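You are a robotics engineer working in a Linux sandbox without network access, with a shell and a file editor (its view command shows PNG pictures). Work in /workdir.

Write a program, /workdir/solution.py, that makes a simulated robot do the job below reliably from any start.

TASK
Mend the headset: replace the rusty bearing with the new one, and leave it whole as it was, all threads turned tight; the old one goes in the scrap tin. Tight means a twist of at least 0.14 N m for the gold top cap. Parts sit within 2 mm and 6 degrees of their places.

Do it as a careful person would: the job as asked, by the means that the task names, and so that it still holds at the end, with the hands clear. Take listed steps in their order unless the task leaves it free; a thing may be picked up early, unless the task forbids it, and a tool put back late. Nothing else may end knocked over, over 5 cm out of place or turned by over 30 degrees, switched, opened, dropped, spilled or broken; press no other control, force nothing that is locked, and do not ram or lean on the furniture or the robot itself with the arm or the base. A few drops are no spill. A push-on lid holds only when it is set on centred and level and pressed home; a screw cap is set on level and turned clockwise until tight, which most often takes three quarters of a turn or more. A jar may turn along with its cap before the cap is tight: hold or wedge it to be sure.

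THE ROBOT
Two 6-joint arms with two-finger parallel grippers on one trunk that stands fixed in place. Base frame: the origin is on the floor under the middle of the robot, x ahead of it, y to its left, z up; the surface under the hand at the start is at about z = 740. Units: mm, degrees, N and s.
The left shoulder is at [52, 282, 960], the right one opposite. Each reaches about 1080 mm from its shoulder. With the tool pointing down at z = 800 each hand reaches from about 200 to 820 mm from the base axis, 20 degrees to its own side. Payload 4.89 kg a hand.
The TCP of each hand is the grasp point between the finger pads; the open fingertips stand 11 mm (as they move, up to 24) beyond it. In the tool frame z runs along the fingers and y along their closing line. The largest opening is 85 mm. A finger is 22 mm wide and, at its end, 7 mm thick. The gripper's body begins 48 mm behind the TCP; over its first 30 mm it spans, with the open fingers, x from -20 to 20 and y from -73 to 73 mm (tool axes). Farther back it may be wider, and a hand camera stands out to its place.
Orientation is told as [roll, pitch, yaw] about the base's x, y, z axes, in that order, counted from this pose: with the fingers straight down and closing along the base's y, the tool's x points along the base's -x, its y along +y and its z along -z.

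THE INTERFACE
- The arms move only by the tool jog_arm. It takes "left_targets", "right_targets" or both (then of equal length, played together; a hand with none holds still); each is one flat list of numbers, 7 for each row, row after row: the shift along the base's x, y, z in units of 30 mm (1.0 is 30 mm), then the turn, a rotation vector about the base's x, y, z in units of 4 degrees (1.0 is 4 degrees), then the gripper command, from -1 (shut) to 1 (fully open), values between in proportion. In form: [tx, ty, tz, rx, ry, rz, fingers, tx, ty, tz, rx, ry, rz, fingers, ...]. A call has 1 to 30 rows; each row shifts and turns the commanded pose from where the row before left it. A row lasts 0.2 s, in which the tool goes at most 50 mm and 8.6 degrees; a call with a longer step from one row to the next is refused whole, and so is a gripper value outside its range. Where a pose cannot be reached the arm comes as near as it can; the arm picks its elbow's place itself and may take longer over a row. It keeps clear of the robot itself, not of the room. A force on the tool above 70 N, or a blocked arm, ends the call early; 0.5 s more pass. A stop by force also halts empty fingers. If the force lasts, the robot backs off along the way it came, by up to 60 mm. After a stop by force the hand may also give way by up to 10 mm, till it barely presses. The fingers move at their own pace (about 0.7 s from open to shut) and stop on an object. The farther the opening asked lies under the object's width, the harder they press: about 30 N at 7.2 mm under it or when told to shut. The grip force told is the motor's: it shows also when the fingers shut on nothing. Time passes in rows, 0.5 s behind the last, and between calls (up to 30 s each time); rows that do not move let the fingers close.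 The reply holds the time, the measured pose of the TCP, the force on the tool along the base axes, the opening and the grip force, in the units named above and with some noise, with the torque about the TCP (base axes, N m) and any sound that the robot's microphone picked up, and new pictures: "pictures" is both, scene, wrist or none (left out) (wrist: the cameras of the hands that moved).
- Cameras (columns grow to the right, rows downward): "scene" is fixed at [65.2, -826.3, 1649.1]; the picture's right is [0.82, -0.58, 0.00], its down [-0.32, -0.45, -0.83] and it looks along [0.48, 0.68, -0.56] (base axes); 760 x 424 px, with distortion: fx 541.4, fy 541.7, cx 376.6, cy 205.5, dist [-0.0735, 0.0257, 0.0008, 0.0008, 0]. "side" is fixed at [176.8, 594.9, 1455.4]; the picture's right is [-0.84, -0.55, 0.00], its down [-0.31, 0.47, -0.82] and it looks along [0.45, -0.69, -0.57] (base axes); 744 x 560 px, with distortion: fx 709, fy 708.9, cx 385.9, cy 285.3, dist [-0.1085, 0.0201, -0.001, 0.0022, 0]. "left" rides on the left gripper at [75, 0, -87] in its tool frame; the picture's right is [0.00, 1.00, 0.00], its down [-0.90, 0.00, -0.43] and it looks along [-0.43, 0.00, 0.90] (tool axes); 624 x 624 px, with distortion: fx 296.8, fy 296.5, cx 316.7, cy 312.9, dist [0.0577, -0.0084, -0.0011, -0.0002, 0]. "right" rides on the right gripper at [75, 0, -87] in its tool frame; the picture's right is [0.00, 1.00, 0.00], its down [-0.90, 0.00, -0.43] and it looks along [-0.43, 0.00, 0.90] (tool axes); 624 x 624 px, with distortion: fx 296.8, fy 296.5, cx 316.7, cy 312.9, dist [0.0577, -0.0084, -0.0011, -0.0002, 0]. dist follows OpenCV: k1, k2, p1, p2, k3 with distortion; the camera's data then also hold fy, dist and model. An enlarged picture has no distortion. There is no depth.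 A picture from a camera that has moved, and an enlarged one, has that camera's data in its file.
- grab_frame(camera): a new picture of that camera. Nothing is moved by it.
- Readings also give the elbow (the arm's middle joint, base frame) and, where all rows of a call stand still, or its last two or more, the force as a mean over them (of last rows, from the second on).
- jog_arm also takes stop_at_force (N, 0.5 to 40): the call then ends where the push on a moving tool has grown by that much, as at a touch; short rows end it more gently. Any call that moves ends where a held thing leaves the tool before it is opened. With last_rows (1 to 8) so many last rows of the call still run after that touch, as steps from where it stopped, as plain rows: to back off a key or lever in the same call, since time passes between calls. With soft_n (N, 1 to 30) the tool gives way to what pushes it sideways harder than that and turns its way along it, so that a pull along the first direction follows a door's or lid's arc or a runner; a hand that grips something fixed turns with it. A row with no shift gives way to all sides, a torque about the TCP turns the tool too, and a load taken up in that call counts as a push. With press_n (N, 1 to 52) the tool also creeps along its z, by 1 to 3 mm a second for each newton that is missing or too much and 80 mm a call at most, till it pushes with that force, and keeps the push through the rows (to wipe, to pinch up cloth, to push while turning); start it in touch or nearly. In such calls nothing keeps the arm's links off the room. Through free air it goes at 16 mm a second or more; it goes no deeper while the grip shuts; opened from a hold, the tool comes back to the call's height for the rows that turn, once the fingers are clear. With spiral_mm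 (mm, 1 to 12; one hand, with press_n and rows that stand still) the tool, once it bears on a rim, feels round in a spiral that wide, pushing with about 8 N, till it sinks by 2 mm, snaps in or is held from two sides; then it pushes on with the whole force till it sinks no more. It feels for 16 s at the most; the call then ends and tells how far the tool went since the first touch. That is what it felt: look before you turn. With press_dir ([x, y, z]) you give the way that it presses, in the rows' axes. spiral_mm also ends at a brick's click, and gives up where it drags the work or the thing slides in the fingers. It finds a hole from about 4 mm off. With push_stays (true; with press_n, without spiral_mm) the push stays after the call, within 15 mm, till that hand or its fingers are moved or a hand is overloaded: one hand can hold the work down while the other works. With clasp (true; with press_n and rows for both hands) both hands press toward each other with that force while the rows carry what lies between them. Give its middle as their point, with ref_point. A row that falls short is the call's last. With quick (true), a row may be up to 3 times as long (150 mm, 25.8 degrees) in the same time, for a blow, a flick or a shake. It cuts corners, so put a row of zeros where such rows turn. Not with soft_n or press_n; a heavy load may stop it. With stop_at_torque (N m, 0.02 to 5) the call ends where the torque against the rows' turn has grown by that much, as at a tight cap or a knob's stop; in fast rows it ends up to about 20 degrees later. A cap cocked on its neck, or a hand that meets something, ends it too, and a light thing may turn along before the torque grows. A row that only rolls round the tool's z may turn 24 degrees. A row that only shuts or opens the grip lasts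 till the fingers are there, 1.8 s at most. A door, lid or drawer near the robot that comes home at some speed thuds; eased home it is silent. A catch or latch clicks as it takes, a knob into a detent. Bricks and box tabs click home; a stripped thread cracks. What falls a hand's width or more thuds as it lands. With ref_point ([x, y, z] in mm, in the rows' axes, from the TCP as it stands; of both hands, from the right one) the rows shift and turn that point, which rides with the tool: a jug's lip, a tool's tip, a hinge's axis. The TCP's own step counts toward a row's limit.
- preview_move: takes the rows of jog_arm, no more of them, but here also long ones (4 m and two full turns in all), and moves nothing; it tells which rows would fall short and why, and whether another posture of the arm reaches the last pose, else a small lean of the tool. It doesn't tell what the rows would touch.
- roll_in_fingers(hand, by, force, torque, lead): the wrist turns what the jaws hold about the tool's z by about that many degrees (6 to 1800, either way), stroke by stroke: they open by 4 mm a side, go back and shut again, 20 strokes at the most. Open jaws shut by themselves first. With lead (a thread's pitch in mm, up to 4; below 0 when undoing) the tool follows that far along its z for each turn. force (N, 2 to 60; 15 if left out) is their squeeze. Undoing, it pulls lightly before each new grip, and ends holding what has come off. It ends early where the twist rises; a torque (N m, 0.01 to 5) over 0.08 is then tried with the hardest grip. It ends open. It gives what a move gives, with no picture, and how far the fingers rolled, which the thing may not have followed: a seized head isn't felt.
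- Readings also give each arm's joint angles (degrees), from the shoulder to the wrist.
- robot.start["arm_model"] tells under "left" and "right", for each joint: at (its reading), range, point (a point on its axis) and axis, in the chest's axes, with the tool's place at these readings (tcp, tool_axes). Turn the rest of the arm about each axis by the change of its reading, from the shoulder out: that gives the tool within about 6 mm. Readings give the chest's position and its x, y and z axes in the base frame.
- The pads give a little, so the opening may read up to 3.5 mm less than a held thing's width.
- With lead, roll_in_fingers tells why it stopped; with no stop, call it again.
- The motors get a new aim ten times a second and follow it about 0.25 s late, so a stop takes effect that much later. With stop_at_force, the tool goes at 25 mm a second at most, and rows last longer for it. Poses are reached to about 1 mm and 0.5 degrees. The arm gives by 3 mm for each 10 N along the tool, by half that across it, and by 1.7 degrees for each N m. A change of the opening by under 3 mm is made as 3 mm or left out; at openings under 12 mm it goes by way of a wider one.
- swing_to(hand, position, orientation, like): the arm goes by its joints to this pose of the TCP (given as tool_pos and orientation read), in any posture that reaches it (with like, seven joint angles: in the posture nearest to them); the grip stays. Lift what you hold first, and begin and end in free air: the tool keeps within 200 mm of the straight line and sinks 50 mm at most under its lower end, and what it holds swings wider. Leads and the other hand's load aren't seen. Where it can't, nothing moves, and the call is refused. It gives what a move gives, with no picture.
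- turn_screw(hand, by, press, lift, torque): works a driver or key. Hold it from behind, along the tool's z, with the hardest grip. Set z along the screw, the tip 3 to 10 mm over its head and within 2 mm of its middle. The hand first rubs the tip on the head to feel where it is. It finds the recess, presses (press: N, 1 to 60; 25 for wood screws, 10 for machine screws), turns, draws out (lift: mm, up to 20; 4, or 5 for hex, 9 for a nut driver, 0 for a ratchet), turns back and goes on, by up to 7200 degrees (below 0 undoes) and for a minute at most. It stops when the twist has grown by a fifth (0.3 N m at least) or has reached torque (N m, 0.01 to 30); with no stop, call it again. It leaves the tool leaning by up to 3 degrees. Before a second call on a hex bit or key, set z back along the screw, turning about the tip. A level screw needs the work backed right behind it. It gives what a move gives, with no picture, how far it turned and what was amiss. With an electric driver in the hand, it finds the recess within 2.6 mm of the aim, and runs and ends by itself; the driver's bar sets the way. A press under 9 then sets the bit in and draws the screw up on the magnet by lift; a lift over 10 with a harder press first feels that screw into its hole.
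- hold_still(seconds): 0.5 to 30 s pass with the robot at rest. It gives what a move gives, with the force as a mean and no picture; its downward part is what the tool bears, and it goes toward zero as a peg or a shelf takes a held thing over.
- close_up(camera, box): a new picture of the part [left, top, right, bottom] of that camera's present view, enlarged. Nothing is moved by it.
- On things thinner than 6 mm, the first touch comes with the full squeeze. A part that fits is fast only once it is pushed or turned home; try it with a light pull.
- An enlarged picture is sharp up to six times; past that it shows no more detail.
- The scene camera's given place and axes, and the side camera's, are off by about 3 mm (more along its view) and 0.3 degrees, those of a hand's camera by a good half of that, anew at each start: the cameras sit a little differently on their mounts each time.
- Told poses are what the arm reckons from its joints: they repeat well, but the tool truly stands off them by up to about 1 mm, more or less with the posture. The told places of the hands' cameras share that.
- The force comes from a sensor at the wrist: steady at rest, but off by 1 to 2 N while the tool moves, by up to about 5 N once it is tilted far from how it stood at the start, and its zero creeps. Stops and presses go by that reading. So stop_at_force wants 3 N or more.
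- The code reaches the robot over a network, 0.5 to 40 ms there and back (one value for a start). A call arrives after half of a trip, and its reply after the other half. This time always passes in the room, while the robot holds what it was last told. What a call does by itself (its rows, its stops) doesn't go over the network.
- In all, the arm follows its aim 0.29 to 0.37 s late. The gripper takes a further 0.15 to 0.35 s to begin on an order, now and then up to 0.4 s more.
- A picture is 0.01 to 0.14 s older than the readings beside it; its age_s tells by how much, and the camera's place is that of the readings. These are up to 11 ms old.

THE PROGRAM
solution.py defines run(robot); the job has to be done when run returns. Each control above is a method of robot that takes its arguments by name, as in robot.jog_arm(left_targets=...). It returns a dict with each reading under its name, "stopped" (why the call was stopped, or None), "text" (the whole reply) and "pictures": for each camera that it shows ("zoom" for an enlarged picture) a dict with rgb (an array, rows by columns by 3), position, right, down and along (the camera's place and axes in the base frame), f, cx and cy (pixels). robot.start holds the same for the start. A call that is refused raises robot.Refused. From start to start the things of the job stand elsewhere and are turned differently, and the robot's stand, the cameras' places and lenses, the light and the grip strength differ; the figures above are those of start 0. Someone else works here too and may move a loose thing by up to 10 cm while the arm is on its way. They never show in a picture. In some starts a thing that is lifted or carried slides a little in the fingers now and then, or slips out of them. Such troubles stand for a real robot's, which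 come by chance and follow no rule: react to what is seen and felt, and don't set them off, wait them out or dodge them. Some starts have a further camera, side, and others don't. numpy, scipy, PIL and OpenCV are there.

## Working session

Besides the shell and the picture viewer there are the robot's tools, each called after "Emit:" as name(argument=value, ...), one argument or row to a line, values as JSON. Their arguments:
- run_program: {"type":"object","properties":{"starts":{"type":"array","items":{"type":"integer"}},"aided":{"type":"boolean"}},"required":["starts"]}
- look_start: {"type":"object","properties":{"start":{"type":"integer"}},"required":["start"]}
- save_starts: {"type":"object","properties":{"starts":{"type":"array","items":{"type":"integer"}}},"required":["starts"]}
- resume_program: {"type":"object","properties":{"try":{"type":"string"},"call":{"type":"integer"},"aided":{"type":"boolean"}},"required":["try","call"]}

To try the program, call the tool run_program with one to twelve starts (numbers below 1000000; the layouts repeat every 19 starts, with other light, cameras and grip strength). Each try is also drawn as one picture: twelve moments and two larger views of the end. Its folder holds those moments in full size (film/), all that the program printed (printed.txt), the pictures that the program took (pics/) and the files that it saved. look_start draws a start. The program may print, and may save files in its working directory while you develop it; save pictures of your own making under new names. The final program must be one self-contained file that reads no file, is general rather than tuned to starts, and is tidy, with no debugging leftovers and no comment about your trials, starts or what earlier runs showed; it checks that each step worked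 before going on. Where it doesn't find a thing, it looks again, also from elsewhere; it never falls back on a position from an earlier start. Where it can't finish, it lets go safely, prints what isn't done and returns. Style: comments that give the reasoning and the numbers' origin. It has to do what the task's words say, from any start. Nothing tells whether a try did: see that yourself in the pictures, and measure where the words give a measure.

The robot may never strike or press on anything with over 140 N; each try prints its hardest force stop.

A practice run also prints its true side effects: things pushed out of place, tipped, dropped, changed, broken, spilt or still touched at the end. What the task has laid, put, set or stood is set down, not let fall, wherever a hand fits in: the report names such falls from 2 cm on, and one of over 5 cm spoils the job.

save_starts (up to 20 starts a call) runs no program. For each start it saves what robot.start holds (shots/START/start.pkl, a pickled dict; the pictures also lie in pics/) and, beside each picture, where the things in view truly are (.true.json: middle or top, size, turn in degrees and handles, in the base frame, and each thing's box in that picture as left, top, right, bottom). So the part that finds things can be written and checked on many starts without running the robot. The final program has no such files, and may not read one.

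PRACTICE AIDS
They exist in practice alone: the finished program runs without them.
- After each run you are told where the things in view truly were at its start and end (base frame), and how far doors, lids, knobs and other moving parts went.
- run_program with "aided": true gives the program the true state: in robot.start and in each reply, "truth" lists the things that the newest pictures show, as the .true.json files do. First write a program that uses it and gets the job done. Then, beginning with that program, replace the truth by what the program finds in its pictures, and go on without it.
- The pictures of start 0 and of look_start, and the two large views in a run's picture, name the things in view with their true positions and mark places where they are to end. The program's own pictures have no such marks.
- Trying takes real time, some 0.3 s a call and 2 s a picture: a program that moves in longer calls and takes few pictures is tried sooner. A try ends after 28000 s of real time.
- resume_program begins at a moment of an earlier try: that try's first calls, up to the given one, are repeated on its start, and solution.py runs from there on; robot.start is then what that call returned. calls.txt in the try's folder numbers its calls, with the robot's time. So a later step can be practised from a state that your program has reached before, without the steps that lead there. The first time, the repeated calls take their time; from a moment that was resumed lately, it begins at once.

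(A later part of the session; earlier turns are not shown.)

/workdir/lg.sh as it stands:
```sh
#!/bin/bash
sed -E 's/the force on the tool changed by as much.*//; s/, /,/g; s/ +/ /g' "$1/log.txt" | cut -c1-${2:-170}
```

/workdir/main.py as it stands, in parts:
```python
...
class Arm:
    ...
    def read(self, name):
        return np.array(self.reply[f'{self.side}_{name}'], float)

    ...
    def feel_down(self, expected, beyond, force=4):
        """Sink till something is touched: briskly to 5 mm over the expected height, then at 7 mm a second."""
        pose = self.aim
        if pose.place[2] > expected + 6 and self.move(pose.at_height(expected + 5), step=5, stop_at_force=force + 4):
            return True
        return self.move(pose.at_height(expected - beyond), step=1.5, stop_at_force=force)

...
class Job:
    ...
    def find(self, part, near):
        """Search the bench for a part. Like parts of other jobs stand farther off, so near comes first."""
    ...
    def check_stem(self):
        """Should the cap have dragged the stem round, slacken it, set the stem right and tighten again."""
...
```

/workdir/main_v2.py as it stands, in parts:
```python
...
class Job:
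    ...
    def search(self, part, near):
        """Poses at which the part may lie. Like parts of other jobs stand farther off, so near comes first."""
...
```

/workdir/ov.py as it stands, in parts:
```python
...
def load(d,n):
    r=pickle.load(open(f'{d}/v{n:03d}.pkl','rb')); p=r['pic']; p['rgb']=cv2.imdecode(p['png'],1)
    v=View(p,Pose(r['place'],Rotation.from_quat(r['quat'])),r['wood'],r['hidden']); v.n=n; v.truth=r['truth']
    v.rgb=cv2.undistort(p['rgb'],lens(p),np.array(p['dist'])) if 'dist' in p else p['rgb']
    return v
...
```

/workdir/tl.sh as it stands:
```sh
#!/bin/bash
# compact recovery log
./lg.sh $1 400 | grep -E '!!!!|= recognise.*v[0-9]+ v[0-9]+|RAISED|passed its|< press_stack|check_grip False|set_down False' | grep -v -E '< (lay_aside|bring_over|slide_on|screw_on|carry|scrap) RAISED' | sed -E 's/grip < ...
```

Emit:
run_program(
  starts=[117,118,119,120,121,122,123,124,125,126],
  aided=true,
)

```text
start 117: the program ran to its end; ended at 726 s after 456 calls; force stops 0; side effects: none; picture: runs/029_start117/film.png
truly, at the start (base frame, mm): green head tube middle [605.0, 225.0, 815.0], turned -90.0 degrees; new bearing middle [588.0, 113.0, 762.0], turned -90.0 degrees; black bearing cover middle [605.0, 225.0, 862.0], turned -90.0 degrees; red steerer sleeve middle [605.0, 225.0, 875.0], turned -90.0 degrees; short black stem middle [573.0, 225.0, 903.0], turned -90.0 degrees; gold top cap middle [605.0, 225.0, 924.0], turned -90.0 degrees; scrap tin top [682.0, 41.0, 744.0], turned -80.0 degrees; black cog spacer middle [575.0, 510.0, 761.0], turned -90.0 degrees; black cog spacer middle [575.0, 580.0, 761.0], turned -90.0 degrees
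truly, at the end (base frame, mm): green head tube middle [605.0, 225.0, 815.0], turned -90.0 degrees; new bearing middle [605.0, 225.0, 855.0], turned -90.0 degrees; black bearing cover middle [605.0, 225.0, 862.0], turned -90.0 degrees; red steerer sleeve middle [605.0, 225.0, 875.0], turned -102.0 degrees; short black stem middle [573.0, 225.0, 903.0], turned -91.0 degrees; gold top cap middle [605.0, 225.0, 924.0], turned 125.0 degrees; rusty bearing middle [682.0, 41.0, 748.0], turned -89.0 degrees; scrap tin top [682.0, 41.0, 744.0], turned -80.0 degrees; scrap tin middle [682.0, 41.0, 754.0], turned -80.0 degrees; black cog spacer middle [575.0, 510.0, 761.0], turned -90.0 degrees
The headset is mended and the rusty bearing is in the tin.
t 725.5 calls 456 views 73 cpu 47

start 118: the program ran to its end; ended at 528 s after 332 calls; force stops 0; side effects: none; picture: runs/029_start118/film.png
truly, at the start (base frame, mm): green head tube middle [855.0, 75.0, 815.0], turned -90.0 degrees; new bearing middle [838.0, -37.0, 762.0], turned -90.0 degrees; black bearing cover middle [855.0, 75.0, 862.0], turned -90.0 degrees; red steerer sleeve middle [855.0, 75.0, 875.0], turned -90.0 degrees; short black stem middle [823.0, 75.0, 903.0], turned -90.0 degrees; gold top cap middle [855.0, 75.0, 924.0], turned -90.0 degrees; scrap tin top [927.0, -88.0, 744.0], turned -80.0 degrees
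truly, at the end (base frame, mm): green head tube middle [855.0, 75.0, 815.0], turned -90.0 degrees; new bearing middle [839.0, -37.0, 762.0], turned -90.0 degrees; black bearing cover middle [653.0, -37.0, 746.0], turned -89.0 degrees; red steerer sleeve middle [747.0, 183.0, 747.0], turned -91.0 degrees; short black stem middle [671.0, 77.0, 760.0], turned -90.0 degrees; gold top cap middle [746.0, -30.0, 750.0], turned -23.0 degrees; rusty bearing middle [800.0, -18.0, 749.0], turned 71.0 degrees; scrap tin top [928.0, -89.0, 744.0], turned -80.0 degrees; scrap tin middle [928.0, -89.0, 754.0], turned -80.0 degrees; black cog spacer middle [825.0, 360.0, 761.0], turned -90.0 degrees
Could not put the rusty bearing in the tin: the hand cannot get at the rusty bearing.
Not done: put the rusty bearing in the tin; fit the new bearing; fit the bearing cover; fit the red sleeve; fit the stem; screw the cap tight; check the stem's heading.
t 527.9 calls 332 views 67 cpu 48

start 119: the program ran to its end; ended at 823 s after 495 calls; force stops 0; side effects: none; picture: runs/029_start119/film.png
truly, at the start (base frame, mm): green head tube middle [705.0, 25.0, 815.0], turned -90.0 degrees; new bearing middle [688.0, -87.0, 762.0], turned -90.0 degrees; black bearing cover middle [705.0, 25.0, 862.0], turned -90.0 degrees; red steerer sleeve middle [705.0, 25.0, 875.0], turned -90.0 degrees; short black stem middle [673.0, 25.0, 903.0], turned -90.0 degrees; gold top cap middle [705.0, 25.0, 924.0], turned -90.0 degrees; rusty bearing middle [705.0, 25.0, 855.0], turned -90.0 degrees; scrap tin top [631.0, -184.0, 744.0], turned -1.0 degrees; scrap tin middle [631.0, -184.0, 754.0], turned -1.0 degrees
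truly, at the end (base frame, mm): green head tube middle [705.0, 25.0, 815.0], turned -90.0 degrees; new bearing middle [705.0, 25.0, 855.0], turned -90.0 degrees; black bearing cover middle [705.0, 25.0, 862.0], turned -66.0 degrees; red steerer sleeve middle [705.0, 25.0, 876.0], turned -91.0 degrees; short black stem middle [673.0, 25.0, 903.0], turned -90.0 degrees; gold top cap middle [705.0, 25.0, 924.0], turned 130.0 degrees; rusty bearing middle [632.0, -184.0, 748.0], turned 90.0 degrees; scrap tin top [629.0, -185.0, 744.0], turned -1.0 degrees; scrap tin middle [629.0, -185.0, 754.0], turned -1.0 degrees; black cog spacer middle [675.0, 310.0, 761.0], turned -90.0 degrees
The headset is mended and the rusty bearing is in the tin.
t 822.5 calls 495 views 84 cpu 66

start 120: the program ran to its end; ended at 791 s after 486 calls; force stops 0; side effects: none; picture: runs/029_start120/film.png
truly, at the start (base frame, mm): green head tube middle [555.0, -225.0, 815.0], turned -90.0 degrees; new bearing middle [538.0, -337.0, 762.0], turned -90.0 degrees; black bearing cover middle [555.0, -225.0, 862.0], turned -90.0 degrees; red steerer sleeve middle [555.0, -225.0, 875.0], turned -90.0 degrees; short black stem middle [523.0, -225.0, 903.0], turned -90.0 degrees; gold top cap middle [555.0, -225.0, 924.0], turned -90.0 degrees; rusty bearing middle [555.0, -225.0, 855.0], turned -90.0 degrees; scrap tin top [631.0, -374.0, 744.0], turned -92.0 degrees; black cog spacer middle [525.0, 60.0, 761.0], turned -90.0 degrees; black cog spacer middle [595.0, 60.0, 761.0], turned -90.0 degrees; black cog spacer middle [525.0, 130.0, 761.0], turned -90.0 degrees; gold base shim middle [595.0, 130.0, 761.0], turned -90.0 degrees; black cog spacer middle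 [665.0, 60.0, 761.0], turned -90.0 degrees; black cog spacer middle [525.0, 200.0, 761.0], turned -90.0 degrees; black cog spacer middle [665.0, 130.0, 761.0], turned -90.0 degrees; black cog spacer middle [595.0, 200.0, 761.0], turned -90.0 degrees
truly, at the end (base frame, mm): green head tube middle [555.0, -225.0, 815.0], turned -89.0 degrees; new bearing middle [555.0, -225.0, 855.0], turned -23.0 degrees; black bearing cover middle [555.0, -225.0, 862.0], turned -90.0 degrees; red steerer sleeve middle [555.0, -225.0, 876.0], turned -90.0 degrees; short black stem middle [523.0, -225.0, 903.0], turned -90.0 degrees; gold top cap middle [555.0, -225.0, 924.0], turned 129.0 degrees; rusty bearing middle [633.0, -376.0, 748.0], turned 167.0 degrees; scrap tin top [631.0, -374.0, 744.0], turned -92.0 degrees; scrap tin middle [631.0, -374.0, 754.0], turned -92.0 degrees; black cog spacer middle [525.0, 60.0, 761.0], turned -90.0 degrees
The headset is mended and the rusty bearing is in the tin.
t 791.5 calls 486 views 70 cpu 36

start 121: the program ran to its end; ended at 808 s after 503 calls; force stops 0; side effects: none; picture: runs/029_start121/film.png
truly, at the start (base frame, mm): green head tube middle [655.0, 375.0, 815.0], turned -90.0 degrees; new bearing middle [638.0, 263.0, 762.0], turned -90.0 degrees; black bearing cover middle [655.0, 375.0, 862.0], turned -90.0 degrees; red steerer sleeve middle [655.0, 375.0, 875.0], turned -90.0 degrees; short black stem middle [623.0, 375.0, 903.0], turned -90.0 degrees; gold top cap middle [655.0, 375.0, 924.0], turned -90.0 degrees; scrap tin top [683.0, 166.0, 744.0], turned -175.0 degrees
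truly, at the end (base frame, mm): green head tube middle [655.0, 375.0, 815.0], turned -90.0 degrees; new bearing middle [655.0, 375.0, 855.0], turned -90.0 degrees; black bearing cover middle [655.0, 375.0, 862.0], turned -99.0 degrees; red steerer sleeve middle [655.0, 375.0, 876.0], turned -91.0 degrees; short black stem middle [623.0, 376.0, 903.0], turned -92.0 degrees; gold top cap middle [655.0, 375.0, 924.0], turned 132.0 degrees; rusty bearing middle [682.0, 165.0, 748.0], turned -135.0 degrees; scrap tin top [683.0, 166.0, 744.0], turned -175.0 degrees; scrap tin middle [683.0, 166.0, 754.0], turned -175.0 degrees; black cog spacer middle [625.0, 660.0, 761.0], turned -90.0 degrees
The headset is mended and the rusty bearing is in the tin.
t 808.5 calls 503 views 70 cpu 42

start 122: the program ran to its end; ended at 870 s after 523 calls; force stops 1, the hardest at 70 N; side effects: none; picture: runs/029_start122/film.png
truly, at the start (base frame, mm): green head tube middle [755.0, 275.0, 815.0], turned -90.0 degrees; new bearing middle [738.0, 163.0, 762.0], turned -90.0 degrees; black bearing cover middle [755.0, 275.0, 862.0], turned -90.0 degrees; red steerer sleeve middle [755.0, 275.0, 875.0], turned -90.0 degrees; short black stem middle [723.0, 275.0, 903.0], turned -90.0 degrees; gold top cap middle [755.0, 275.0, 924.0], turned -90.0 degrees; scrap tin top [825.0, 94.0, 744.0], turned -95.0 degrees
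truly, at the end (base frame, mm): green head tube middle [755.0, 275.0, 815.0], turned -90.0 degrees; new bearing middle [755.0, 275.0, 855.0], turned -90.0 degrees; black bearing cover middle [755.0, 275.0, 862.0], turned -90.0 degrees; red steerer sleeve middle [755.0, 275.0, 875.0], turned -90.0 degrees; short black stem middle [723.0, 275.0, 903.0], turned -90.0 degrees; gold top cap middle [755.0, 275.0, 924.0], turned 54.0 degrees; rusty bearing middle [824.0, 95.0, 748.0], turned -91.0 degrees; scrap tin top [825.0, 94.0, 744.0], turned -95.0 degrees; scrap tin middle [825.0, 94.0, 754.0], turned -95.0 degrees; black cog spacer middle [725.0, 560.0, 761.0], turned -90.0 degrees
The headset is mended and the rusty bearing is in the tin.
t 869.7 calls 523 views 94 cpu 76

start 123: the program ran to its end; ended at 748 s after 460 calls; force stops 0; side effects: none; picture: runs/029_start123/film.png
truly, at the start (base frame, mm): green head tube middle [705.0, 25.0, 815.0], turned -90.0 degrees; new bearing middle [688.0, -87.0, 762.0], turned -90.0 degrees; black bearing cover middle [705.0, 25.0, 862.0], turned -90.0 degrees; red steerer sleeve middle [705.0, 25.0, 875.0], turned -90.0 degrees; short black stem middle [673.0, 25.0, 903.0], turned -90.0 degrees; gold top cap middle [705.0, 25.0, 924.0], turned -90.0 degrees; scrap tin top [781.0, -111.0, 744.0], turned -95.0 degrees; black cog spacer middle [675.0, 310.0, 761.0], turned -90.0 degrees; black cog spacer middle [675.0, 380.0, 761.0], turned -90.0 degrees; black cog spacer middle [745.0, 310.0, 761.0], turned -90.0 degrees; black cog spacer middle [675.0, 450.0, 761.0], turned -90.0 degrees; gold base shim middle [745.0, 380.0, 761.0], turned -90.0 degrees; black cog spacer middle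 [745.0, 450.0, 761.0], turned -90.0 degrees; black cog spacer middle [815.0, 310.0, 761.0], turned -90.0 degrees
truly, at the end (base frame, mm): green head tube middle [705.0, 25.0, 815.0], turned -90.0 degrees; new bearing middle [705.0, 25.0, 855.0], turned -91.0 degrees; black bearing cover middle [705.0, 25.0, 862.0], turned -90.0 degrees; red steerer sleeve middle [705.0, 25.0, 876.0], turned -100.0 degrees; short black stem middle [673.0, 26.0, 903.0], turned -92.0 degrees; gold top cap middle [705.0, 25.0, 924.0], turned 115.0 degrees; rusty bearing middle [782.0, -113.0, 748.0], turned -90.0 degrees; scrap tin top [781.0, -111.0, 744.0], turned -95.0 degrees; scrap tin middle [781.0, -111.0, 754.0], turned -95.0 degrees; black cog spacer middle [675.0, 310.0, 761.0], turned -90.0 degrees
The headset is mended and the rusty bearing is in the tin.
t 747.6 calls 460 views 60 cpu 39

start 124: the program ran to its end; ended at 755 s after 463 calls; force stops 0; side effects: cas shim was pushed out of place; picture: runs/029_start124/film.png
truly, at the start (base frame, mm): green head tube middle [555.0, 75.0, 815.0], turned -90.0 degrees; new bearing middle [538.0, -37.0, 762.0], turned -90.0 degrees; black bearing cover middle [555.0, 75.0, 862.0], turned -90.0 degrees; red steerer sleeve middle [555.0, 75.0, 875.0], turned -90.0 degrees; short black stem middle [523.0, 75.0, 903.0], turned -90.0 degrees; gold top cap middle [555.0, 75.0, 924.0], turned -90.0 degrees; scrap tin top [632.0, -90.0, 744.0], turned -96.0 degrees; black cog spacer middle [595.0, 360.0, 761.0], turned -90.0 degrees; black cog spacer middle [525.0, 360.0, 761.0], turned -90.0 degrees; black cog spacer middle [665.0, 360.0, 761.0], turned -90.0 degrees; gold base shim middle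 [595.0, 430.0, 761.0], turned -90.0 degrees; scrap tin middle [632.0, -90.0, 754.0], turned -96.0 degrees; black cog spacer middle [525.0, 430.0, 761.0], turned -90.0 degrees; black cog spacer middle [665.0, 430.0, 761.0], turned -90.0 degrees; red lockring middle [755.0, 360.0, 760.0], turned -90.0 degrees; black cog spacer middle [595.0, 500.0, 761.0], turned -90.0 degrees
truly, at the end (base frame, mm): green head tube middle [555.0, 75.0, 815.0], turned -90.0 degrees; new bearing middle [538.0, -37.0, 762.0], turned -90.0 degrees; black bearing cover middle [555.0, 75.0, 862.0], turned -90.0 degrees; red steerer sleeve middle [555.0, 75.0, 876.0], turned -90.0 degrees; short black stem middle [523.0, 75.0, 903.0], turned -89.0 degrees; gold top cap middle [506.0, 124.0, 754.0], turned -133.0 degrees; scrap tin top [632.0, -90.0, 744.0], turned -96.0 degrees; scrap tin middle [632.0, -90.0, 754.0], turned -96.0 degrees; black cog spacer middle [525.0, 360.0, 761.0], turned -90.0 degrees
Could not take off the gold top cap: the gold top cap is nowhere to be seen.
Not done: take off the gold top cap; take off the stem; take off the red sleeve; take off the bearing cover; put the rusty bearing in the tin; fit the new bearing; fit the bearing cover; fit the red sleeve; fit the stem; screw the cap tight; check the stem's heading.
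t 755.0 calls 463 views 185 cpu 209

start 125: the program ran to its end; ended at 793 s after 492 calls; force stops 0; side effects: none; picture: runs/029_start125/film.png
truly, at the start (base frame, mm): green head tube middle [805.0, 125.0, 815.0], turned -90.0 degrees; new bearing middle [788.0, 13.0, 762.0], turned -90.0 degrees; black bearing cover middle [805.0, 125.0, 862.0], turned -90.0 degrees; red steerer sleeve middle [805.0, 125.0, 875.0], turned -90.0 degrees; short black stem middle [773.0, 125.0, 903.0], turned -90.0 degrees; gold top cap middle [805.0, 125.0, 924.0], turned -90.0 degrees; scrap tin top [875.0, -10.0, 744.0], turned -93.0 degrees
truly, at the end (base frame, mm): green head tube middle [805.0, 125.0, 815.0], turned -90.0 degrees; new bearing middle [805.0, 125.0, 855.0], turned -90.0 degrees; black bearing cover middle [805.0, 125.0, 862.0], turned -101.0 degrees; red steerer sleeve middle [805.0, 125.0, 876.0], turned -89.0 degrees; short black stem middle [773.0, 125.0, 903.0], turned -91.0 degrees; gold top cap middle [805.0, 125.0, 924.0], turned 122.0 degrees; rusty bearing middle [876.0, -12.0, 748.0], turned -90.0 degrees; scrap tin top [875.0, -10.0, 744.0], turned -93.0 degrees; scrap tin middle [875.0, -10.0, 754.0], turned -93.0 degrees; black cog spacer middle [775.0, 410.0, 761.0], turned -90.0 degrees
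The headset is mended and the rusty bearing is in the tin.
t 793.5 calls 492 views 87 cpu 90

start 126: the program ran to its end; ended at 833 s after 534 calls; force stops 0; side effects: none; picture: runs/029_start126/film.png
truly, at the start (base frame, mm): green head tube middle [555.0, 75.0, 815.0], turned -90.0 degrees; new bearing middle [538.0, -37.0, 762.0], turned -90.0 degrees; black bearing cover middle [555.0, 75.0, 862.0], turned -90.0 degrees; red steerer sleeve middle [555.0, 75.0, 875.0], turned -90.0 degrees; short black stem middle [523.0, 75.0, 903.0], turned -90.0 degrees; gold top cap middle [555.0, 75.0, 924.0], turned -90.0 degrees; scrap tin top [632.0, -91.0, 744.0], turned -93.0 degrees; black cog spacer middle [525.0, 360.0, 761.0], turned -90.0 degrees; black cog spacer middle [595.0, 360.0, 761.0], turned -90.0 degrees; black cog spacer middle [525.0, 430.0, 761.0], turned -90.0 degrees; black cog spacer middle [665.0, 360.0, 761.0], turned -90.0 degrees; gold base shim middle [595.0, 430.0, 761.0], turned -90.0 degrees
truly, at the end (base frame, mm): green head tube middle [555.0, 75.0, 815.0], turned -90.0 degrees; new bearing middle [555.0, 75.0, 855.0], turned -90.0 degrees; black bearing cover middle [555.0, 75.0, 862.0], turned -90.0 degrees; red steerer sleeve middle [555.0, 75.0, 876.0], turned -90.0 degrees; short black stem middle [587.0, 72.0, 903.0], turned 84.0 degrees; gold top cap middle [555.0, 75.0, 924.0], turned 105.0 degrees; rusty bearing middle [628.0, -93.0, 748.0], turned -90.0 degrees; scrap tin top [632.0, -91.0, 744.0], turned -93.0 degrees; scrap tin middle [632.0, -91.0, 754.0], turned -93.0 degrees; black cog spacer middle [525.0, 360.0, 761.0], turned -90.0 degrees
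Could not check the stem's heading: a part slipped.
Not done: check the stem's heading.
t 833.4 calls 534 views 79 cpu 52
```

```bash
cd /workdir && sh() { grep -v -E '^ *[0-9.]+ c[0-9]+ +> ' | sed -E 's/ c[0-9]+ +/ /; s/Tz [-0-9.]+ //; s/j6 [-0-9.]+//; s/= recognise/R/; s/gold top cap/cap/; s/rusty bearing/rus/; s/ +/ /g' | cut -c1-150; }; echo ==118; awk '/> carry rusty/,0' runs/029_start118/log.txt | grep -v -E ' \. [lr] |= recognise.* v[0-9]+ TRUE.*' | sh | head -5;  ./tl.sh runs/029_start118 330 | tail -12;  tail -22 runs/029_start118/log.txt | sh | grep -v '^ *[0-9.]* \. '; echo ==126; ./tl.sh runs/029_start126 560
```

```text
==118
 305.0 < take_off 
 305.0 < check_grip True v28 a0.97 grip <[ -0.7 0. -21.1] yaw0.0 tilt1.1> abs <[853.9 75.4 931.6] yaw-0.0 tilt1.2> TRUE [854. 75. 932.] yaw0.0 tilt0
 305.0 < plan_release <[914.9 -87.2 776.6] yaw0.0 tilt30.0> 
 307.2 < see_tin True v29 a0.98 <[927.6 -88.1 739.2] yaw99.9 tilt0.0> [([927.0, -88.0, 744.0], -80.0), ([927.0, -88.0, 754.0], -80.0)]
 312.6 !!!! DROPPED near [ 59.3 -162.8 117.7]
 339.3 R rus (<[940.4 -86.3 747.2] yaw1.7 tilt0.0> 0.94) v33 v34 TRUE [940. -87. 748.] yaw0.0 tilt0
 351.4 pick_up RAISED Slipped()
 366.8 R rus (<[940.7 -86.1 747. ] yaw14.8 tilt0.0> 0.95) v39 v40 TRUE [940. -87. 748.] yaw0.0 tilt0
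 379.4 pick_up RAISED Slipped()
 395.6 R rus (<[940.1 -86.3 747.9] yaw14.6 tilt0.0> 0.94) v45 v46 TRUE [940. -87. 748.] yaw0.0 tilt0
 408.2 pick_up RAISED Slipped()
 424.4 R rus (<[940.5 -86.3 747.2] yaw13.8 tilt0.0> 0.94) v51 v52 TRUE [940. -87. 748.] yaw0.0 tilt0
 436.5 pick_up RAISED Slipped()
 453.0 R rus (<[941. -86.1 746.9] yaw15.2 tilt0.0> 0.94) v57 v58 TRUE [940. -87. 748.] yaw0.0 tilt0
 465.4 pick_up RAISED Slipped()
 479.4 R rus (<[940. -86. 748.3] yaw14.4 tilt0.0> 0.93) v62 v63 TRUE [940. -87. 748.] yaw0.0 tilt0
 507.6 plan_release RAISED Failure('the hand cannot get at the rus')
 498.9 < plan_release <[919.2 -90.3 764.2] yaw-165.0 tilt44.6> 
 501.1 < see_tin False v65 a0.85 <[927.6 -88.1 739.2] yaw99.9 tilt0.0> [([928.0, -89.0, 744.0], -80.0), ([928.0, -89.0, 754.0], -80.0)]
 507.6 < see_tin True v67 a0.93 <[ 983.9 -304.8 739.2] yaw133.5 tilt0.0> [([928.0, -89.0, 744.0], -80.0), ([928.0, -89.0, 754.0], -80.0)]
 507.6 < find_tin 
 507.6 < plan_release RAISED Failure('the hand cannot get at the rus')
 507.6 < scrap RAISED Failure('the hand cannot get at the rus')
 507.6 < carry RAISED Failure('the hand cannot get at the rus')
 527.9 < withdraw 
==126
 567.4 DROPPED near [-132.8 75.3 109.5]
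 587.6 R stem (<[480.1 148.9 760.9] yaw1.4 tilt0.0> 0.97) v59 v60 TRUE mid [448. 149. 760.] yaw2.0 tilt0
 624.0 press_stack 183.56 
 637.2 pick_up RAISED Slipped()
 650.6 R cap (<[360.7 148.7 742.1] yaw0.3 tilt0.0> 0.99) v67 v68 TRUE [360. 149. 741.] yaw35.0 tilt0
 668.4 DROPPED near [-194.2 73.1 72.1]
 668.4 pick_up RAISED Slipped()
 681.5 R cap (<[365. 101.6 742.1] yaw19.3 tilt0.0> 0.99) v71 v72 TRUE [365. 102. 741.] yaw18.0 tilt0
 830.5 stem_error RAISED Slipped()
 830.5 check_stem RAISED Slipped()
```

```bash
cd /workdir && echo ==124; ./tl.sh runs/029_start124 | head -24; grep -E '= recognise gold' runs/029_start124/log.txt | grep -v -E 'v[0-9]+ v[0-9]+' | head -12 | sed -E 's/ c[0-9]+ +/ /; s/= recognise gold top cap//; s/ +/ /g' | cut -c1-130
```

```text
==124
 16.1 R new (<[537.9 -37.5 763.8] yaw0.2 tilt0.0> 0.94) v9 v10 TRUE [538. -37. 762.] yaw0.0 tilt0
 114.5 DROPPED near [-20.9 -0.3 225.4]
 114.5 set_down RAISED Slipped()
 131.0 press_stack 183.22 
 140.0 R cap (<[501.1 121.9 764.2] yaw40.3 tilt64.7> 0.78) v16 v17 TRUE [506. 124. 754.] yaw-43.0 tilt162
 153.7 R cap (<[500.5 121.9 764.9] yaw20.1 tilt64.4> 0.77) v22 v23 TRUE [506. 124. 754.] yaw-43.0 tilt162
 166.9 R cap (<[500.4 121.8 764.3] yaw87.1 tilt64.6> 0.77) v27 v28 TRUE [506. 124. 754.] yaw-43.0 tilt162
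 180.1 R cap (<[498.9 122.3 766.5] yaw54.2 tilt65.0> 0.75) v33 v34 TRUE [506. 124. 754.] yaw-43.0 tilt162
 189.3 R cap (<[594.7 430.5 760.8] yaw-90.9 tilt29.0> 0.88) v35 v36 TRUE [506. 124. 754.] yaw-43.0 tilt162
 203.5 pick_up RAISED Slipped()
 230.5 R cap (<[499.9 121.7 765.6] yaw54.9 tilt65.0> 0.76) v45 v46 TRUE [506. 124. 754.] yaw-43.0 tilt162
 245.7 R cap (<[499.7 121.7 765.5] yaw-8.4 tilt64.2> 0.77) v51 v52 TRUE [506. 124. 754.] yaw-43.0 tilt162
 260.3 R cap (<[500. 121.8 766. ] yaw58.2 tilt64.8> 0.76) v56 v57 TRUE [506. 124. 754.] yaw-43.0 tilt162
 274.8 R cap (<[501.8 123. 762.3] yaw6.6 tilt58.9> 0.80) v61 v62 TRUE [506. 124. 754.] yaw-43.0 tilt162
 290.4 R cap (<[592.2 430.6 762.8] yaw-85.1 tilt29.0> 0.87) v67 v68 TRUE [506. 124. 754.] yaw-43.0 tilt162
 304.4 pick_up RAISED Slipped()
 334.7 R cap (<[497.8 121.5 768.2] yaw98.8 tilt64.9> 0.72) v79 v80 TRUE [506. 124. 754.] yaw-43.0 tilt162
 349.9 R cap (<[498.8 122.2 767. ] yaw76.2 tilt64.0> 0.73) v85 v86 TRUE [506. 124. 754.] yaw-43.0 tilt162
 359.5 R cap (<[593.3 430. 760.9] yaw-87.9 tilt29.0> 0.89) v87 v88 TRUE [506. 124. 754.] yaw-43.0 tilt162
 372.6 pick_up RAISED Slipped()
 404.3 R cap (<[498.2 121.9 768. ] yaw71.7 tilt64.9> 0.72) v100 v101 TRUE [506. 124. 754.] yaw-43.0 tilt162
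 418.5 R cap (<[498. 121.6 768.3] yaw101.4 tilt64.0> 0.72) v106 v107 TRUE [506. 124. 754.] yaw-43.0 tilt162
 427.4 R cap (<[594. 429.6 759.7] yaw-88.7 tilt29.0> 0.88) v108 v109 TRUE [506. 124. 754.] yaw-43.0 tilt162
 441.2 pick_up RAISED Slipped()
 132.5 (<[507.3 124.1 746.7] yaw16.9 tilt0.0> 1.00) v15 TRUE [506. 124. 754.] yaw-43.0 tilt162
 144.2 (<[524.5 170.9 750.1] yaw-7.4 tilt0.0> 0.00) v19 TRUE [506. 124. 754.] yaw-43.0 tilt162
 147.8 (<[505.7 122.3 749.7] yaw143.1 tilt29.0> 0.99) v21 TRUE [506. 124. 754.] yaw-43.0 tilt162
 160.5 (<[506.2 124.8 750.1] yaw19.8 tilt180.0> 1.09) v26 TRUE [506. 124. 754.] yaw-43.0 tilt162
 172.0 (<[506.1 123.8 757.3] yaw-130.2 tilt173.6> 1.02) v30 TRUE [506. 124. 754.] yaw-43.0 tilt162
 172.0 (<[600.5 438.3 749.7] yaw-52.9 tilt29.0> 0.89) v31 TRUE [506. 124. 754.] yaw-43.0 tilt162
 172.0 (<[1032.8 215.9 749.7] yaw85.1 tilt29.0> -0.00) v32 TRUE [506. 124. 754.] yaw-43.0 tilt162
 211.7 (<[620.7 454.8 741.6] yaw-9.5 tilt0.0> 0.17) v39 TRUE [506. 124. 754.] yaw-43.0 tilt162
 221.9 (<[506. 121.6 749.1] yaw153.4 tilt161.6> 0.98) v44 TRUE [506. 124. 754.] yaw-43.0 tilt162
 236.1 (<[506.9 125.3 754. ] yaw14.4 tilt162.6> 1.08) v48 TRUE [506. 124. 754.] yaw-43.0 tilt162
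 236.1 (<[858.8 163.3 757.4] yaw-12.2 tilt90.0> 0.37) v49 TRUE [506. 124. 754.] yaw-43.0 tilt162
 236.1 (<[623.1 455.3 741.6] yaw92.9 tilt0.0> 0.14) v50 TRUE [506. 124. 754.] yaw-43.0 tilt162
```

```bash
cd /workdir && python3 ov.py runs/029_start124 4 380 15 16 17 36 && cp v/a.png v/b.png; awk '$1>=587 && $1<=636' runs/029_start126/log.txt | grep -E 'check_grip (True|False)|stem_error [-0-9]|press_stack [0-9]|plan_grasp \(' | sed -E 's/ c[0-9]+ +/ /; s/ +/ /g' | cut -c1-190; awk '$1>=690' runs/029_start126/log.txt | grep -E ' \. [lr] |< ' | sed -E 's/ c[0-9]+ +/ /; s/ +/ /g; s/stop_at_//; s/STOP.*/STOP/; s/F \[[^,]*, [^,]*,/F/' | cut -c1-125 | awk 'NR>8' | head -48
```

```text
 587.6 < plan_grasp (<[480.1 148.9 769.4] yaw1.4 tilt0.0> 50.50 w36.5) 
 604.5 < check_grip True v61 a0.97 grip <[ 0.1 0. -11. ] yaw-0.5 tilt1.7> abs <[480.7 149. 803.6] yaw1.0 tilt1.8> TRUE mid [448. 148. 804.] yaw1.0 tilt0
 606.7 < check_grip True v62 a0.94 grip <[-0.2 0. -9.3] yaw-0.4 tilt0.9> abs <[554.8 135.3 952.7] yaw0.5 tilt1.0> TRUE mid [522. 135. 952.] yaw0.0 tilt0
 617.4 > press_stack 183
 624.0 < press_stack 183.56 
 626.5 < stem_error 1.18 v63 TRUE mid [523. 74. 903.] yaw1.0 tilt1
 626.5 < plan_grasp (<[362.9 75.2 770.9] yaw-0.0 tilt0.0> 48 w34) 
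 630.8 < plan_grasp (<[363.1 74.9 770.9] yaw-0.0 tilt0.0> 48 w34) 
 698.8 < bring_over <[553.9 75.2 953.2] yaw-0.0 tilt0.0> 
 700.7 . l 6 [553.7, 75.1, 953.5] [0.0, 0.2, 142.7] F -0.1] Tz -0.02 w 34.7 j6 164.7 
 701.5 . l 1 [556.5, 74.6, 953.0] [0.0, 0.2, 143.1] F 0.0] Tz -0.02 w 34.7 j6 165.0 
 702.4 . l 1 {'force': 8} [556.5, 74.9, 949.4] [0.0, 0.3, 143.1] F 0.0] Tz -0.01 w 34.7 j6 165.1 
 703.9 . l 7 {'force': 4} [556.7, 74.7, 947.2] [0.0, 0.2, 143.1] F 1.2] Tz 0.0 w 34.7 j6 165.1 STOP
 704.8 . l 1 [556.7, 74.6, 947.1] [0.0, 0.2, 143.1] F 3.0] Tz 0.0 w 34.7 j6 165.1 
 711.0 . l 28 {'torque': 0.1} [556.0, 74.9, 946.7] [-0.3, -0.2, 173.0] F 3.6] Tz 0.03 w 34.7 j6 -164.9 
 711.9 . l 1 [556.0, 74.7, 949.6] [-0.2, 0.0, 173.1] F -0.2] Tz -0.02 w 34.7 j6 -164.8 
 712.8 . l 1 [556.1, 74.6, 947.2] [-0.2, 0.0, 172.7] F 1.4] Tz -0.01 w 34.7 j6 -165.2 
 712.8 < cap_is_caught False 
 712.8 < tighten False 
 714.0 . l 1 [556.2, 74.7, 946.2] [-0.2, 0.0, 172.7] F 0.3] Tz -0.01 w 43.9 j6 -165.2 
 714.0 < screw_on False 
 715.5 . l 1 [556.2, 74.7, 946.2] [-0.2, 0.0, 172.7] F 0.3] Tz -0.01 w 47.3 j6 -165.2 
 717.0 . l 1 [556.2, 74.7, 946.2] [-0.2, 0.0, 172.7] F 0.4] Tz -0.02 w 43.9 j6 -165.2 
 717.9 . l 1 [556.2, 74.7, 946.2] [-0.2, 0.0, 173.2] F 0.3] Tz 0.0 w 43.9 j6 -164.7 
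 718.7 . l 1 [554.8, 75.2, 950.8] [-0.2, 0.0, 173.2] F -0.1] Tz -0.02 w 43.9 j6 -164.7 
 720.2 . l 1 [554.9, 75.3, 951.0] [-0.2, 0.0, 173.2] F 0.4] Tz -0.01 w 34.3 j6 -164.7 
 721.6 . l 4 [555.2, 75.1, 951.0] [-0.2, 0.0, -157.8] F 0.1] Tz -0.5 w 34.3 j6 -135.7 
 724.9 . l 13 [555.4, 75.1, 952.0] [0.0, 0.2, 142.5] F -0.2] Tz -0.39 w 34.7 j6 164.5 
 725.7 . l 1 [555.3, 75.1, 956.4] [0.0, 0.1, 143.2] F -0.4] Tz -0.02 w 34.7 j6 165.2 
 726.6 . l 1 [555.5, 75.0, 952.0] [0.0, 0.0, 143.2] F -0.2] Tz -0.01 w 34.7 j6 165.2 
 726.6 < cap_is_caught False 
 726.6 < unscrew 
 727.9 . l 3 {'force': 20} [555.7, 74.9, 962.5] [0.0, 0.1, 143.2] F -0.2] Tz -0.03 w 34.7 j6 165.2 
 727.9 < take_off 
 727.9 < check_grip True v75 a0.99 grip <[ 0.2 0. -22.6] yaw0.0 tilt0.3> abs <[555.6 75. 939.9] yaw143.2 tilt0.4> TRUE [555. 
 732.6 . l 20 [555.6, 134.8, 966.4] [-0.1, -0.2, 0.0] F -0.2] Tz -0.02 w 34.3 j6 16.4 
 732.6 < check_grip True v76 a1.00 grip <[ 0.5 0. -23.4] yaw0.0 tilt1.2> abs <[556.2 134.8 943. ] yaw-0.0 tilt1.0> TRUE [555.
 733.7 . l 2 [554.7, 74.6, 962.5] [-0.1, -0.2, 0.1] F -0.1] Tz -0.01 w 34.3 j6 22.1 
 733.7 < bring_over <[554.8 75.2 962. ] yaw-0.0 tilt0.0> 
 735.6 . l 6 [554.8, 74.5, 962.1] [0.0, -0.1, 142.7] F 0.3] Tz -0.02 w 34.3 j6 164.7 
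 736.6 . l 1 [555.8, 75.0, 962.0] [0.0, -0.1, 142.7] F -0.1] Tz -0.02 w 34.3 j6 164.7 
 737.5 . l 1 {'force': 8} [555.8, 75.1, 958.0] [0.0, -0.1, 142.7] F -0.2] Tz -0.01 w 34.3 j6 164.7 
 739.5 . l 7 {'force': 4} [555.5, 75.2, 952.0] [0.1, -0.1, 142.7] F 0.9] Tz 0.0 w 34.3 j6 164.7 STOP
 740.3 . l 1 [555.5, 75.2, 952.0] [0.1, -0.1, 142.7] F 2.8] Tz 0.01 w 34.3 j6 164.7 
 746.6 . l 28 {'torque': 0.1} [555.5, 75.2, 951.2] [0.2, -0.1, 173.0] F 0.4] Tz 0.01 w 34.3 j6 -165.1 
 747.5 . l 1 [555.5, 75.2, 951.2] [0.1, -0.1, 173.0] F -10.2] Tz -0.01 w 34.3 j6 -165.0 
 748.3 . l 1 [555.5, 75.2, 951.2] [0.2, -0.1, 173.0] F -1.2] Tz -0.02 w 34.3 j6 -165.0 
 748.3 < cap_is_caught True 
 749.6 . l 1 [555.5, 75.2, 951.3] [0.2, -0.1, 173.0] F 0.6] Tz -0.02 w 44.5 j6 -165.0 
 753.1 . l 14 [555.3, 75.2, 951.2] [0.1, -0.2, 142.7] F 0.3] Tz -0.04 w 44.5 j6 164.7 
 754.0 . l 1 [555.3, 75.1, 951.2] [0.1, -0.2, 142.8] F 0.4] Tz -0.04 w 44.5 j6 164.8 
 755.2 . l 1 [555.4, 75.2, 951.3] [0.1, -0.2, 142.8] F 0.9] Tz -0.04 w 34.7 j6 164.8 
 764.4 . l 28 {'torque': 0.1} [555.5, 75.2, 950.3] [0.1, -0.2, 173.0] F -1.4] Tz -0.01 w 34.7 j6 -165.0 
 766.9 . l 1 [555.4, 75.3, 951.4] [0.1, -0.2, 173.0] F 0.2] Tz -0.02 w 44.5 j6 -165.0 
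 770.4 . l 14 [555.3, 75.2, 951.4] [0.0, -0.1, 143.3] F 0.2] Tz -0.02 w 44.5 j6 165.3 
 771.2 . l 1 [555.3, 75.2, 951.4] [0.0, -0.1, 143.2] F 0.1] Tz -0.03 w 44.5 j6 165.2 
```

View /workdir/v/b.png

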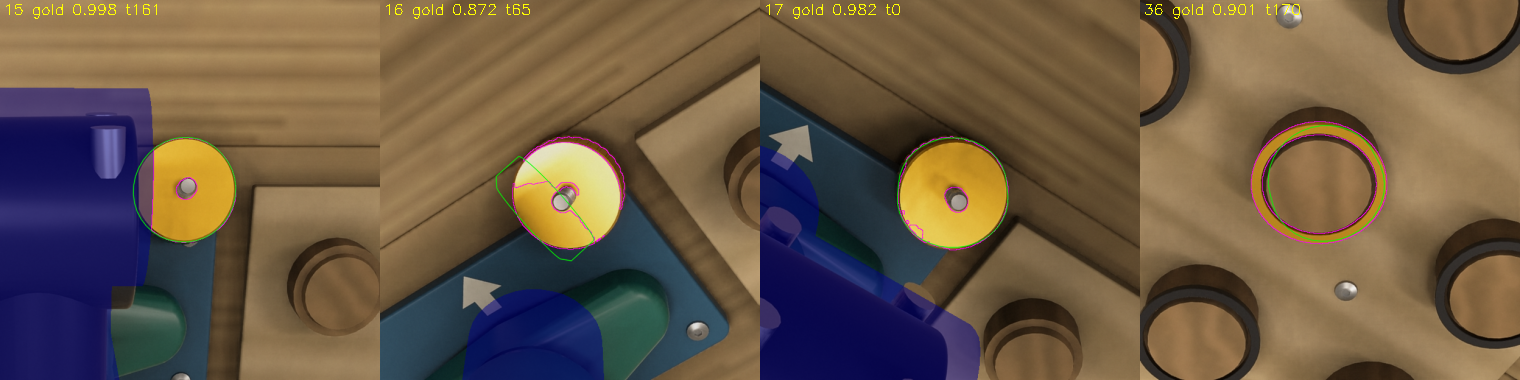

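```bash
cd /workdir && echo "see_tin agreements:"; grep -h '< see_tin' runs/02[3-9]*/log.txt | sed -E 's/.*see_tin (True|False) v[0-9]+ a([0-9.]+).*/\1 \2/' | sort | uniq -c | tr '\n' ';'; echo; echo "rusty found in tin after drop:"; for d in runs/02[5-9]*; do python3 - $d <<'EOF'
import sys,re
t=open(sys.argv[1]+'/log.txt').read()
m=re.search(r'see_tin True v\d+ a\S+ <\[ *(\S+) +(\S+)',t)
if m:
    x,y=float(m[1]),float(m[2])
    h=[(a,b,c) for a,b,c in re.findall(r'recognise rusty bearing .* v\d+ v\d+ TRUE \[ *(\S+) +(\S+) +([\d.]+)',t) if abs(float(a)-x)<45 and abs(float(b)-y)<45]
    if h: print(sys.argv[1][5:], h[0], re.findall(r'DROPPED near (\[[^]]*\])',t[t.find('> carry rusty'):t.find('> carry new')]))
EOF
done; echo "cap touch: grip z, tips at touch, caught, last stem errors"; python3 - <<'EOF'
import re,glob,numpy as np
rows=[]
for f in sorted(glob.glob('/workdir/runs/02[3-9]*/log.txt')):
    t=open(f).read(); b=re.search(r'< gauge_headset +foot \[ *\S+ +\S+ +([\d.]+)',t)
    for seg in t.split('> screw_on')[1:]:
        seg=seg.split('< screw_on')[0]
        if '> tighten' not in seg: continue
        g=re.findall(r'check_grip True.*? grip <\[ *\S+ +\S+ +([-\d.]+)',seg)
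        z=re.findall(r"'stop_at_force': [48]\} \[\S+ \S+ ([\d.]+)\]",seg.split('> tighten')[0])
        c=re.search(r'< cap_is_caught (\w+)',seg); e=re.search(r'> check_stem.*?< stem_error (\S+)',t,re.S)
        rows.append((round(float(z[-1])-23.3-float(b[1]),1),float(g[-1]),c and c[1][0],e and e[1][:5],f[-11:-8]))
rows.sort(); print(len(rows)); print(*rows[:16],sep='\n'); print('median',rows[len(rows)//2], 'max', rows[-1]); print([r for r in rows[16:] if r[2]!='T'])
EOF
```

```text
see_tin agreements:
      2 False 0.59;      1 False 0.61;      1 False 0.71;      1 False 0.85;      1 True 0.82;      1 True 0.83;      5 True 0.85;      7 True 0.86;      5 True 0.87;      1 True 0.88;      1 True 0.93;      1 True 0.94;      3 True 0.95;     14 True 0.96;     40 True 0.97;     52 True 0.98;     38 True 0.99;      1 True 1.00;
rusty found in tin after drop:
025_start76 ('678.', '-126.', '748.') ['[  74.2 -150.7   75.1]']
025_start82 ('628.', '-373.', '748.') ['[  72.8 -148.2   75.9]']
027_start110 ('427.', '-215.', '748.') ['[-128.2   10.3   66.9]']
028_start108 ('678.', '-121.', '748.') ['[  73.3 -145.4  145.1]']
028_start111 ('665.', '13.', '748.') ['[-140.5  -12.2   60.4]']
028_start112 ('818.', '198.', '748.') ['[  63.  -177.1  110.7]']
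028_start115 ('897.', '-383.', '748.') ['[  -8.5 -207.7   65.8]']
029_start118 ('940.', '-87.', '748.') ['[  59.3 -162.8  117.7]']
029_start119 ('634.', '-182.', '748.') ['[ -71.3 -207.    53.5]']
cap touch: grip z, tips at touch, caught, last stem errors
51
(182.9, -19.2, 'T', '-28.2', 't91')
(183.0, -14.5, 'F', 'RAISE', '126')
(183.4, -19.6, 'T', '-24.9', 't76')
(183.8, -20.1, None, '-8.10', 't70')
(183.9, -19.0, 'T', '-11.5', '106')
(184.9, -21.2, 'T', '0.11', '119')
(185.0, -20.7, 'T', '-0.91', '107')
(185.2, -21.6, 'T', '-0.47', 't74')
(185.3, -21.6, 'T', '-0.92', '101')
(185.4, -21.7, 'T', '0.28', 't63')
(185.4, -21.6, 'T', '-0.33', 't62')
(185.4, -21.4, 'T', '-1.11', '117')
(185.5, -21.5, 'T', '-1.52', '114')
(185.6, -22.6, 'T', '-0.76', 't58')
(185.6, -21.6, 'T', '-1.04', '110')
(185.6, -21.4, 'T', '-1.40', '102')
median (186.0, -21.9, 'T', '0.31', 't59') max (188.7, -24.5, 'T', '2.73', '109')
[]
```

```bash
cd /workdir && cat ov.py | head -30; python3 - <<'EOF'
import glob,re,collections,numpy as np,pickle,cv2
true,false=[],[]
for d in sorted(glob.glob('/workdir/runs/02[3-9]*')):
    best={}
    for l in open(d+'/fits.txt'):
        w=l.split()
        if w[1]=='tin' and float(w[-1])>best.get(w[0],(0,))[0]: best[w[0]]=(float(w[-1]),float(w[3]),float(w[4]))
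    for n,(a,x,y) in best.items():
        tr=pickle.load(open(f'{d}/v{int(n):03d}.pkl','rb'))['truth']
        ok=any('scrap' in t['name'] and np.hypot(*(np.array((t.get('top') or t['centre'])[:2])-(x,y)))<8 for t in tr)
        (true if ok else false).append((a,d[-7:],n))
true.sort(); false.sort(); print(len(true),true[:10]); print(false[-8:])
fr=[]
for d in sorted(glob.glob('/workdir/runs/02[3-9]*')):
    p=pickle.load(open(d+'/v003.pkl','rb')); rgb=cv2.imdecode(p['pic']['png'],1); fr.append((round((rgb[...,0]>=250).mean(),3), int(np.exp(p['wood'][2]+p['wood'][0])-6)))
print(sorted(fr)[-8:], sorted(f[1] for f in fr)[::6])
EOF
```

```text
# ov.py rundir cols size n1 n2 ... : overlays of the best/last fit of each view
import sys,pickle,os,glob
from main import *
import main
SH={s.colour:s for s in [p.shape for p in (CAP,STEM,SLEEVE,COVER,RUSTY,NEW)]+[TIN]}
PT={p.shape.colour:p for p in (CAP,STEM,SLEEVE,COVER,RUSTY,NEW)}
def load(d,n):
    r=pickle.load(open(f'{d}/v{n:03d}.pkl','rb')); p=r['pic']; p['rgb']=cv2.imdecode(p['png'],1)
    v=View(p,Pose(r['place'],Rotation.from_quat(r['quat'])),r['wood'],r['hidden']); v.n=n; v.truth=r['truth']
    v.rgb=cv2.undistort(p['rgb'],lens(p),np.array(p['dist'])) if 'dist' in p else p['rgb']
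    return v
def draw(v,shape=None,pose=None,size=400,text=''):
    im=v.rgb.copy(); im[v.clear==0]=im[v.clear==0]//2+np.uint8([0,0,70])
    if shape:
        e=cv2.morphologyEx(v.mask(shape.colour),cv2.MORPH_GRADIENT,np.ones((2,2),np.uint8))>0; im[e]=(255,0,255)
        if pose:
          for b in list(shape.bodies)+list(shape.bore):
            cv2.polylines(im,[cv2.convexHull((v.project(pose.apply(b))*16).astype(np.int32))],True,(0,255,0),1,cv2.LINE_AA,4)
    im=cv2.resize(im,(size,size),interpolation=cv2.INTER_AREA)[...,::-1].copy(); cv2.putText(im,text,(3,14),0,0.5,(0,255,255),1); return im
def sheet(ims,cols,out='v/a.png'):
    while len(ims)%cols: ims.append(ims[0]*0)
    cv2.imwrite(out,np.vstack([np.hstack(ims[i:i+cols]) for i in range(0,len(ims),cols)]))
if __name__=='__main__':
    d,cols,size=sys.argv[1],int(sys.argv[2]),int(sys.argv[3]); F=[l.split() for l in open(d+'/fits.txt')]
    ns=[]
    for a in sys.argv[4:]: ns+=list(range(int(a.split('-')[0]),int(a.split('-')[-1])+1))
    ims=[]
    for n in ns or range(1,len(glob.glob(d+'/v*.pkl'))+1):
        if not os.path.exists(f'{d}/v{n:03d}.pkl'): continue
        v=load(d,n); f=[x for x in F if int(x[0])==n]
173 [(0.669, 'tart110', '5'), (0.67, 'tart110', '5'), (0.699, 'start91', '5'), (0.727, 'start72', '5'), (0.95, 'tart110', '38'), (0.95, 'tart120', '5'), (0.951, 'tart109', '31'), (0.955, 'start65', '11'), (0.955, 'start67', '5'), (0.956, 'tart109', '5')]
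[(0.879, 'tart118', '65'), (0.926, 'tart118', '67')]
[(np.float64(0.039), 204), (np.float64(0.04), 182), (np.float64(0.04), 201), (np.float64(0.055), 202), (np.float64(0.071), 214), (np.float64(0.074), 197), (np.float64(0.074), 207), (np.float64(0.075), 207)] [144, 161, 166, 170, 172, 177, 187, 196, 204]
```

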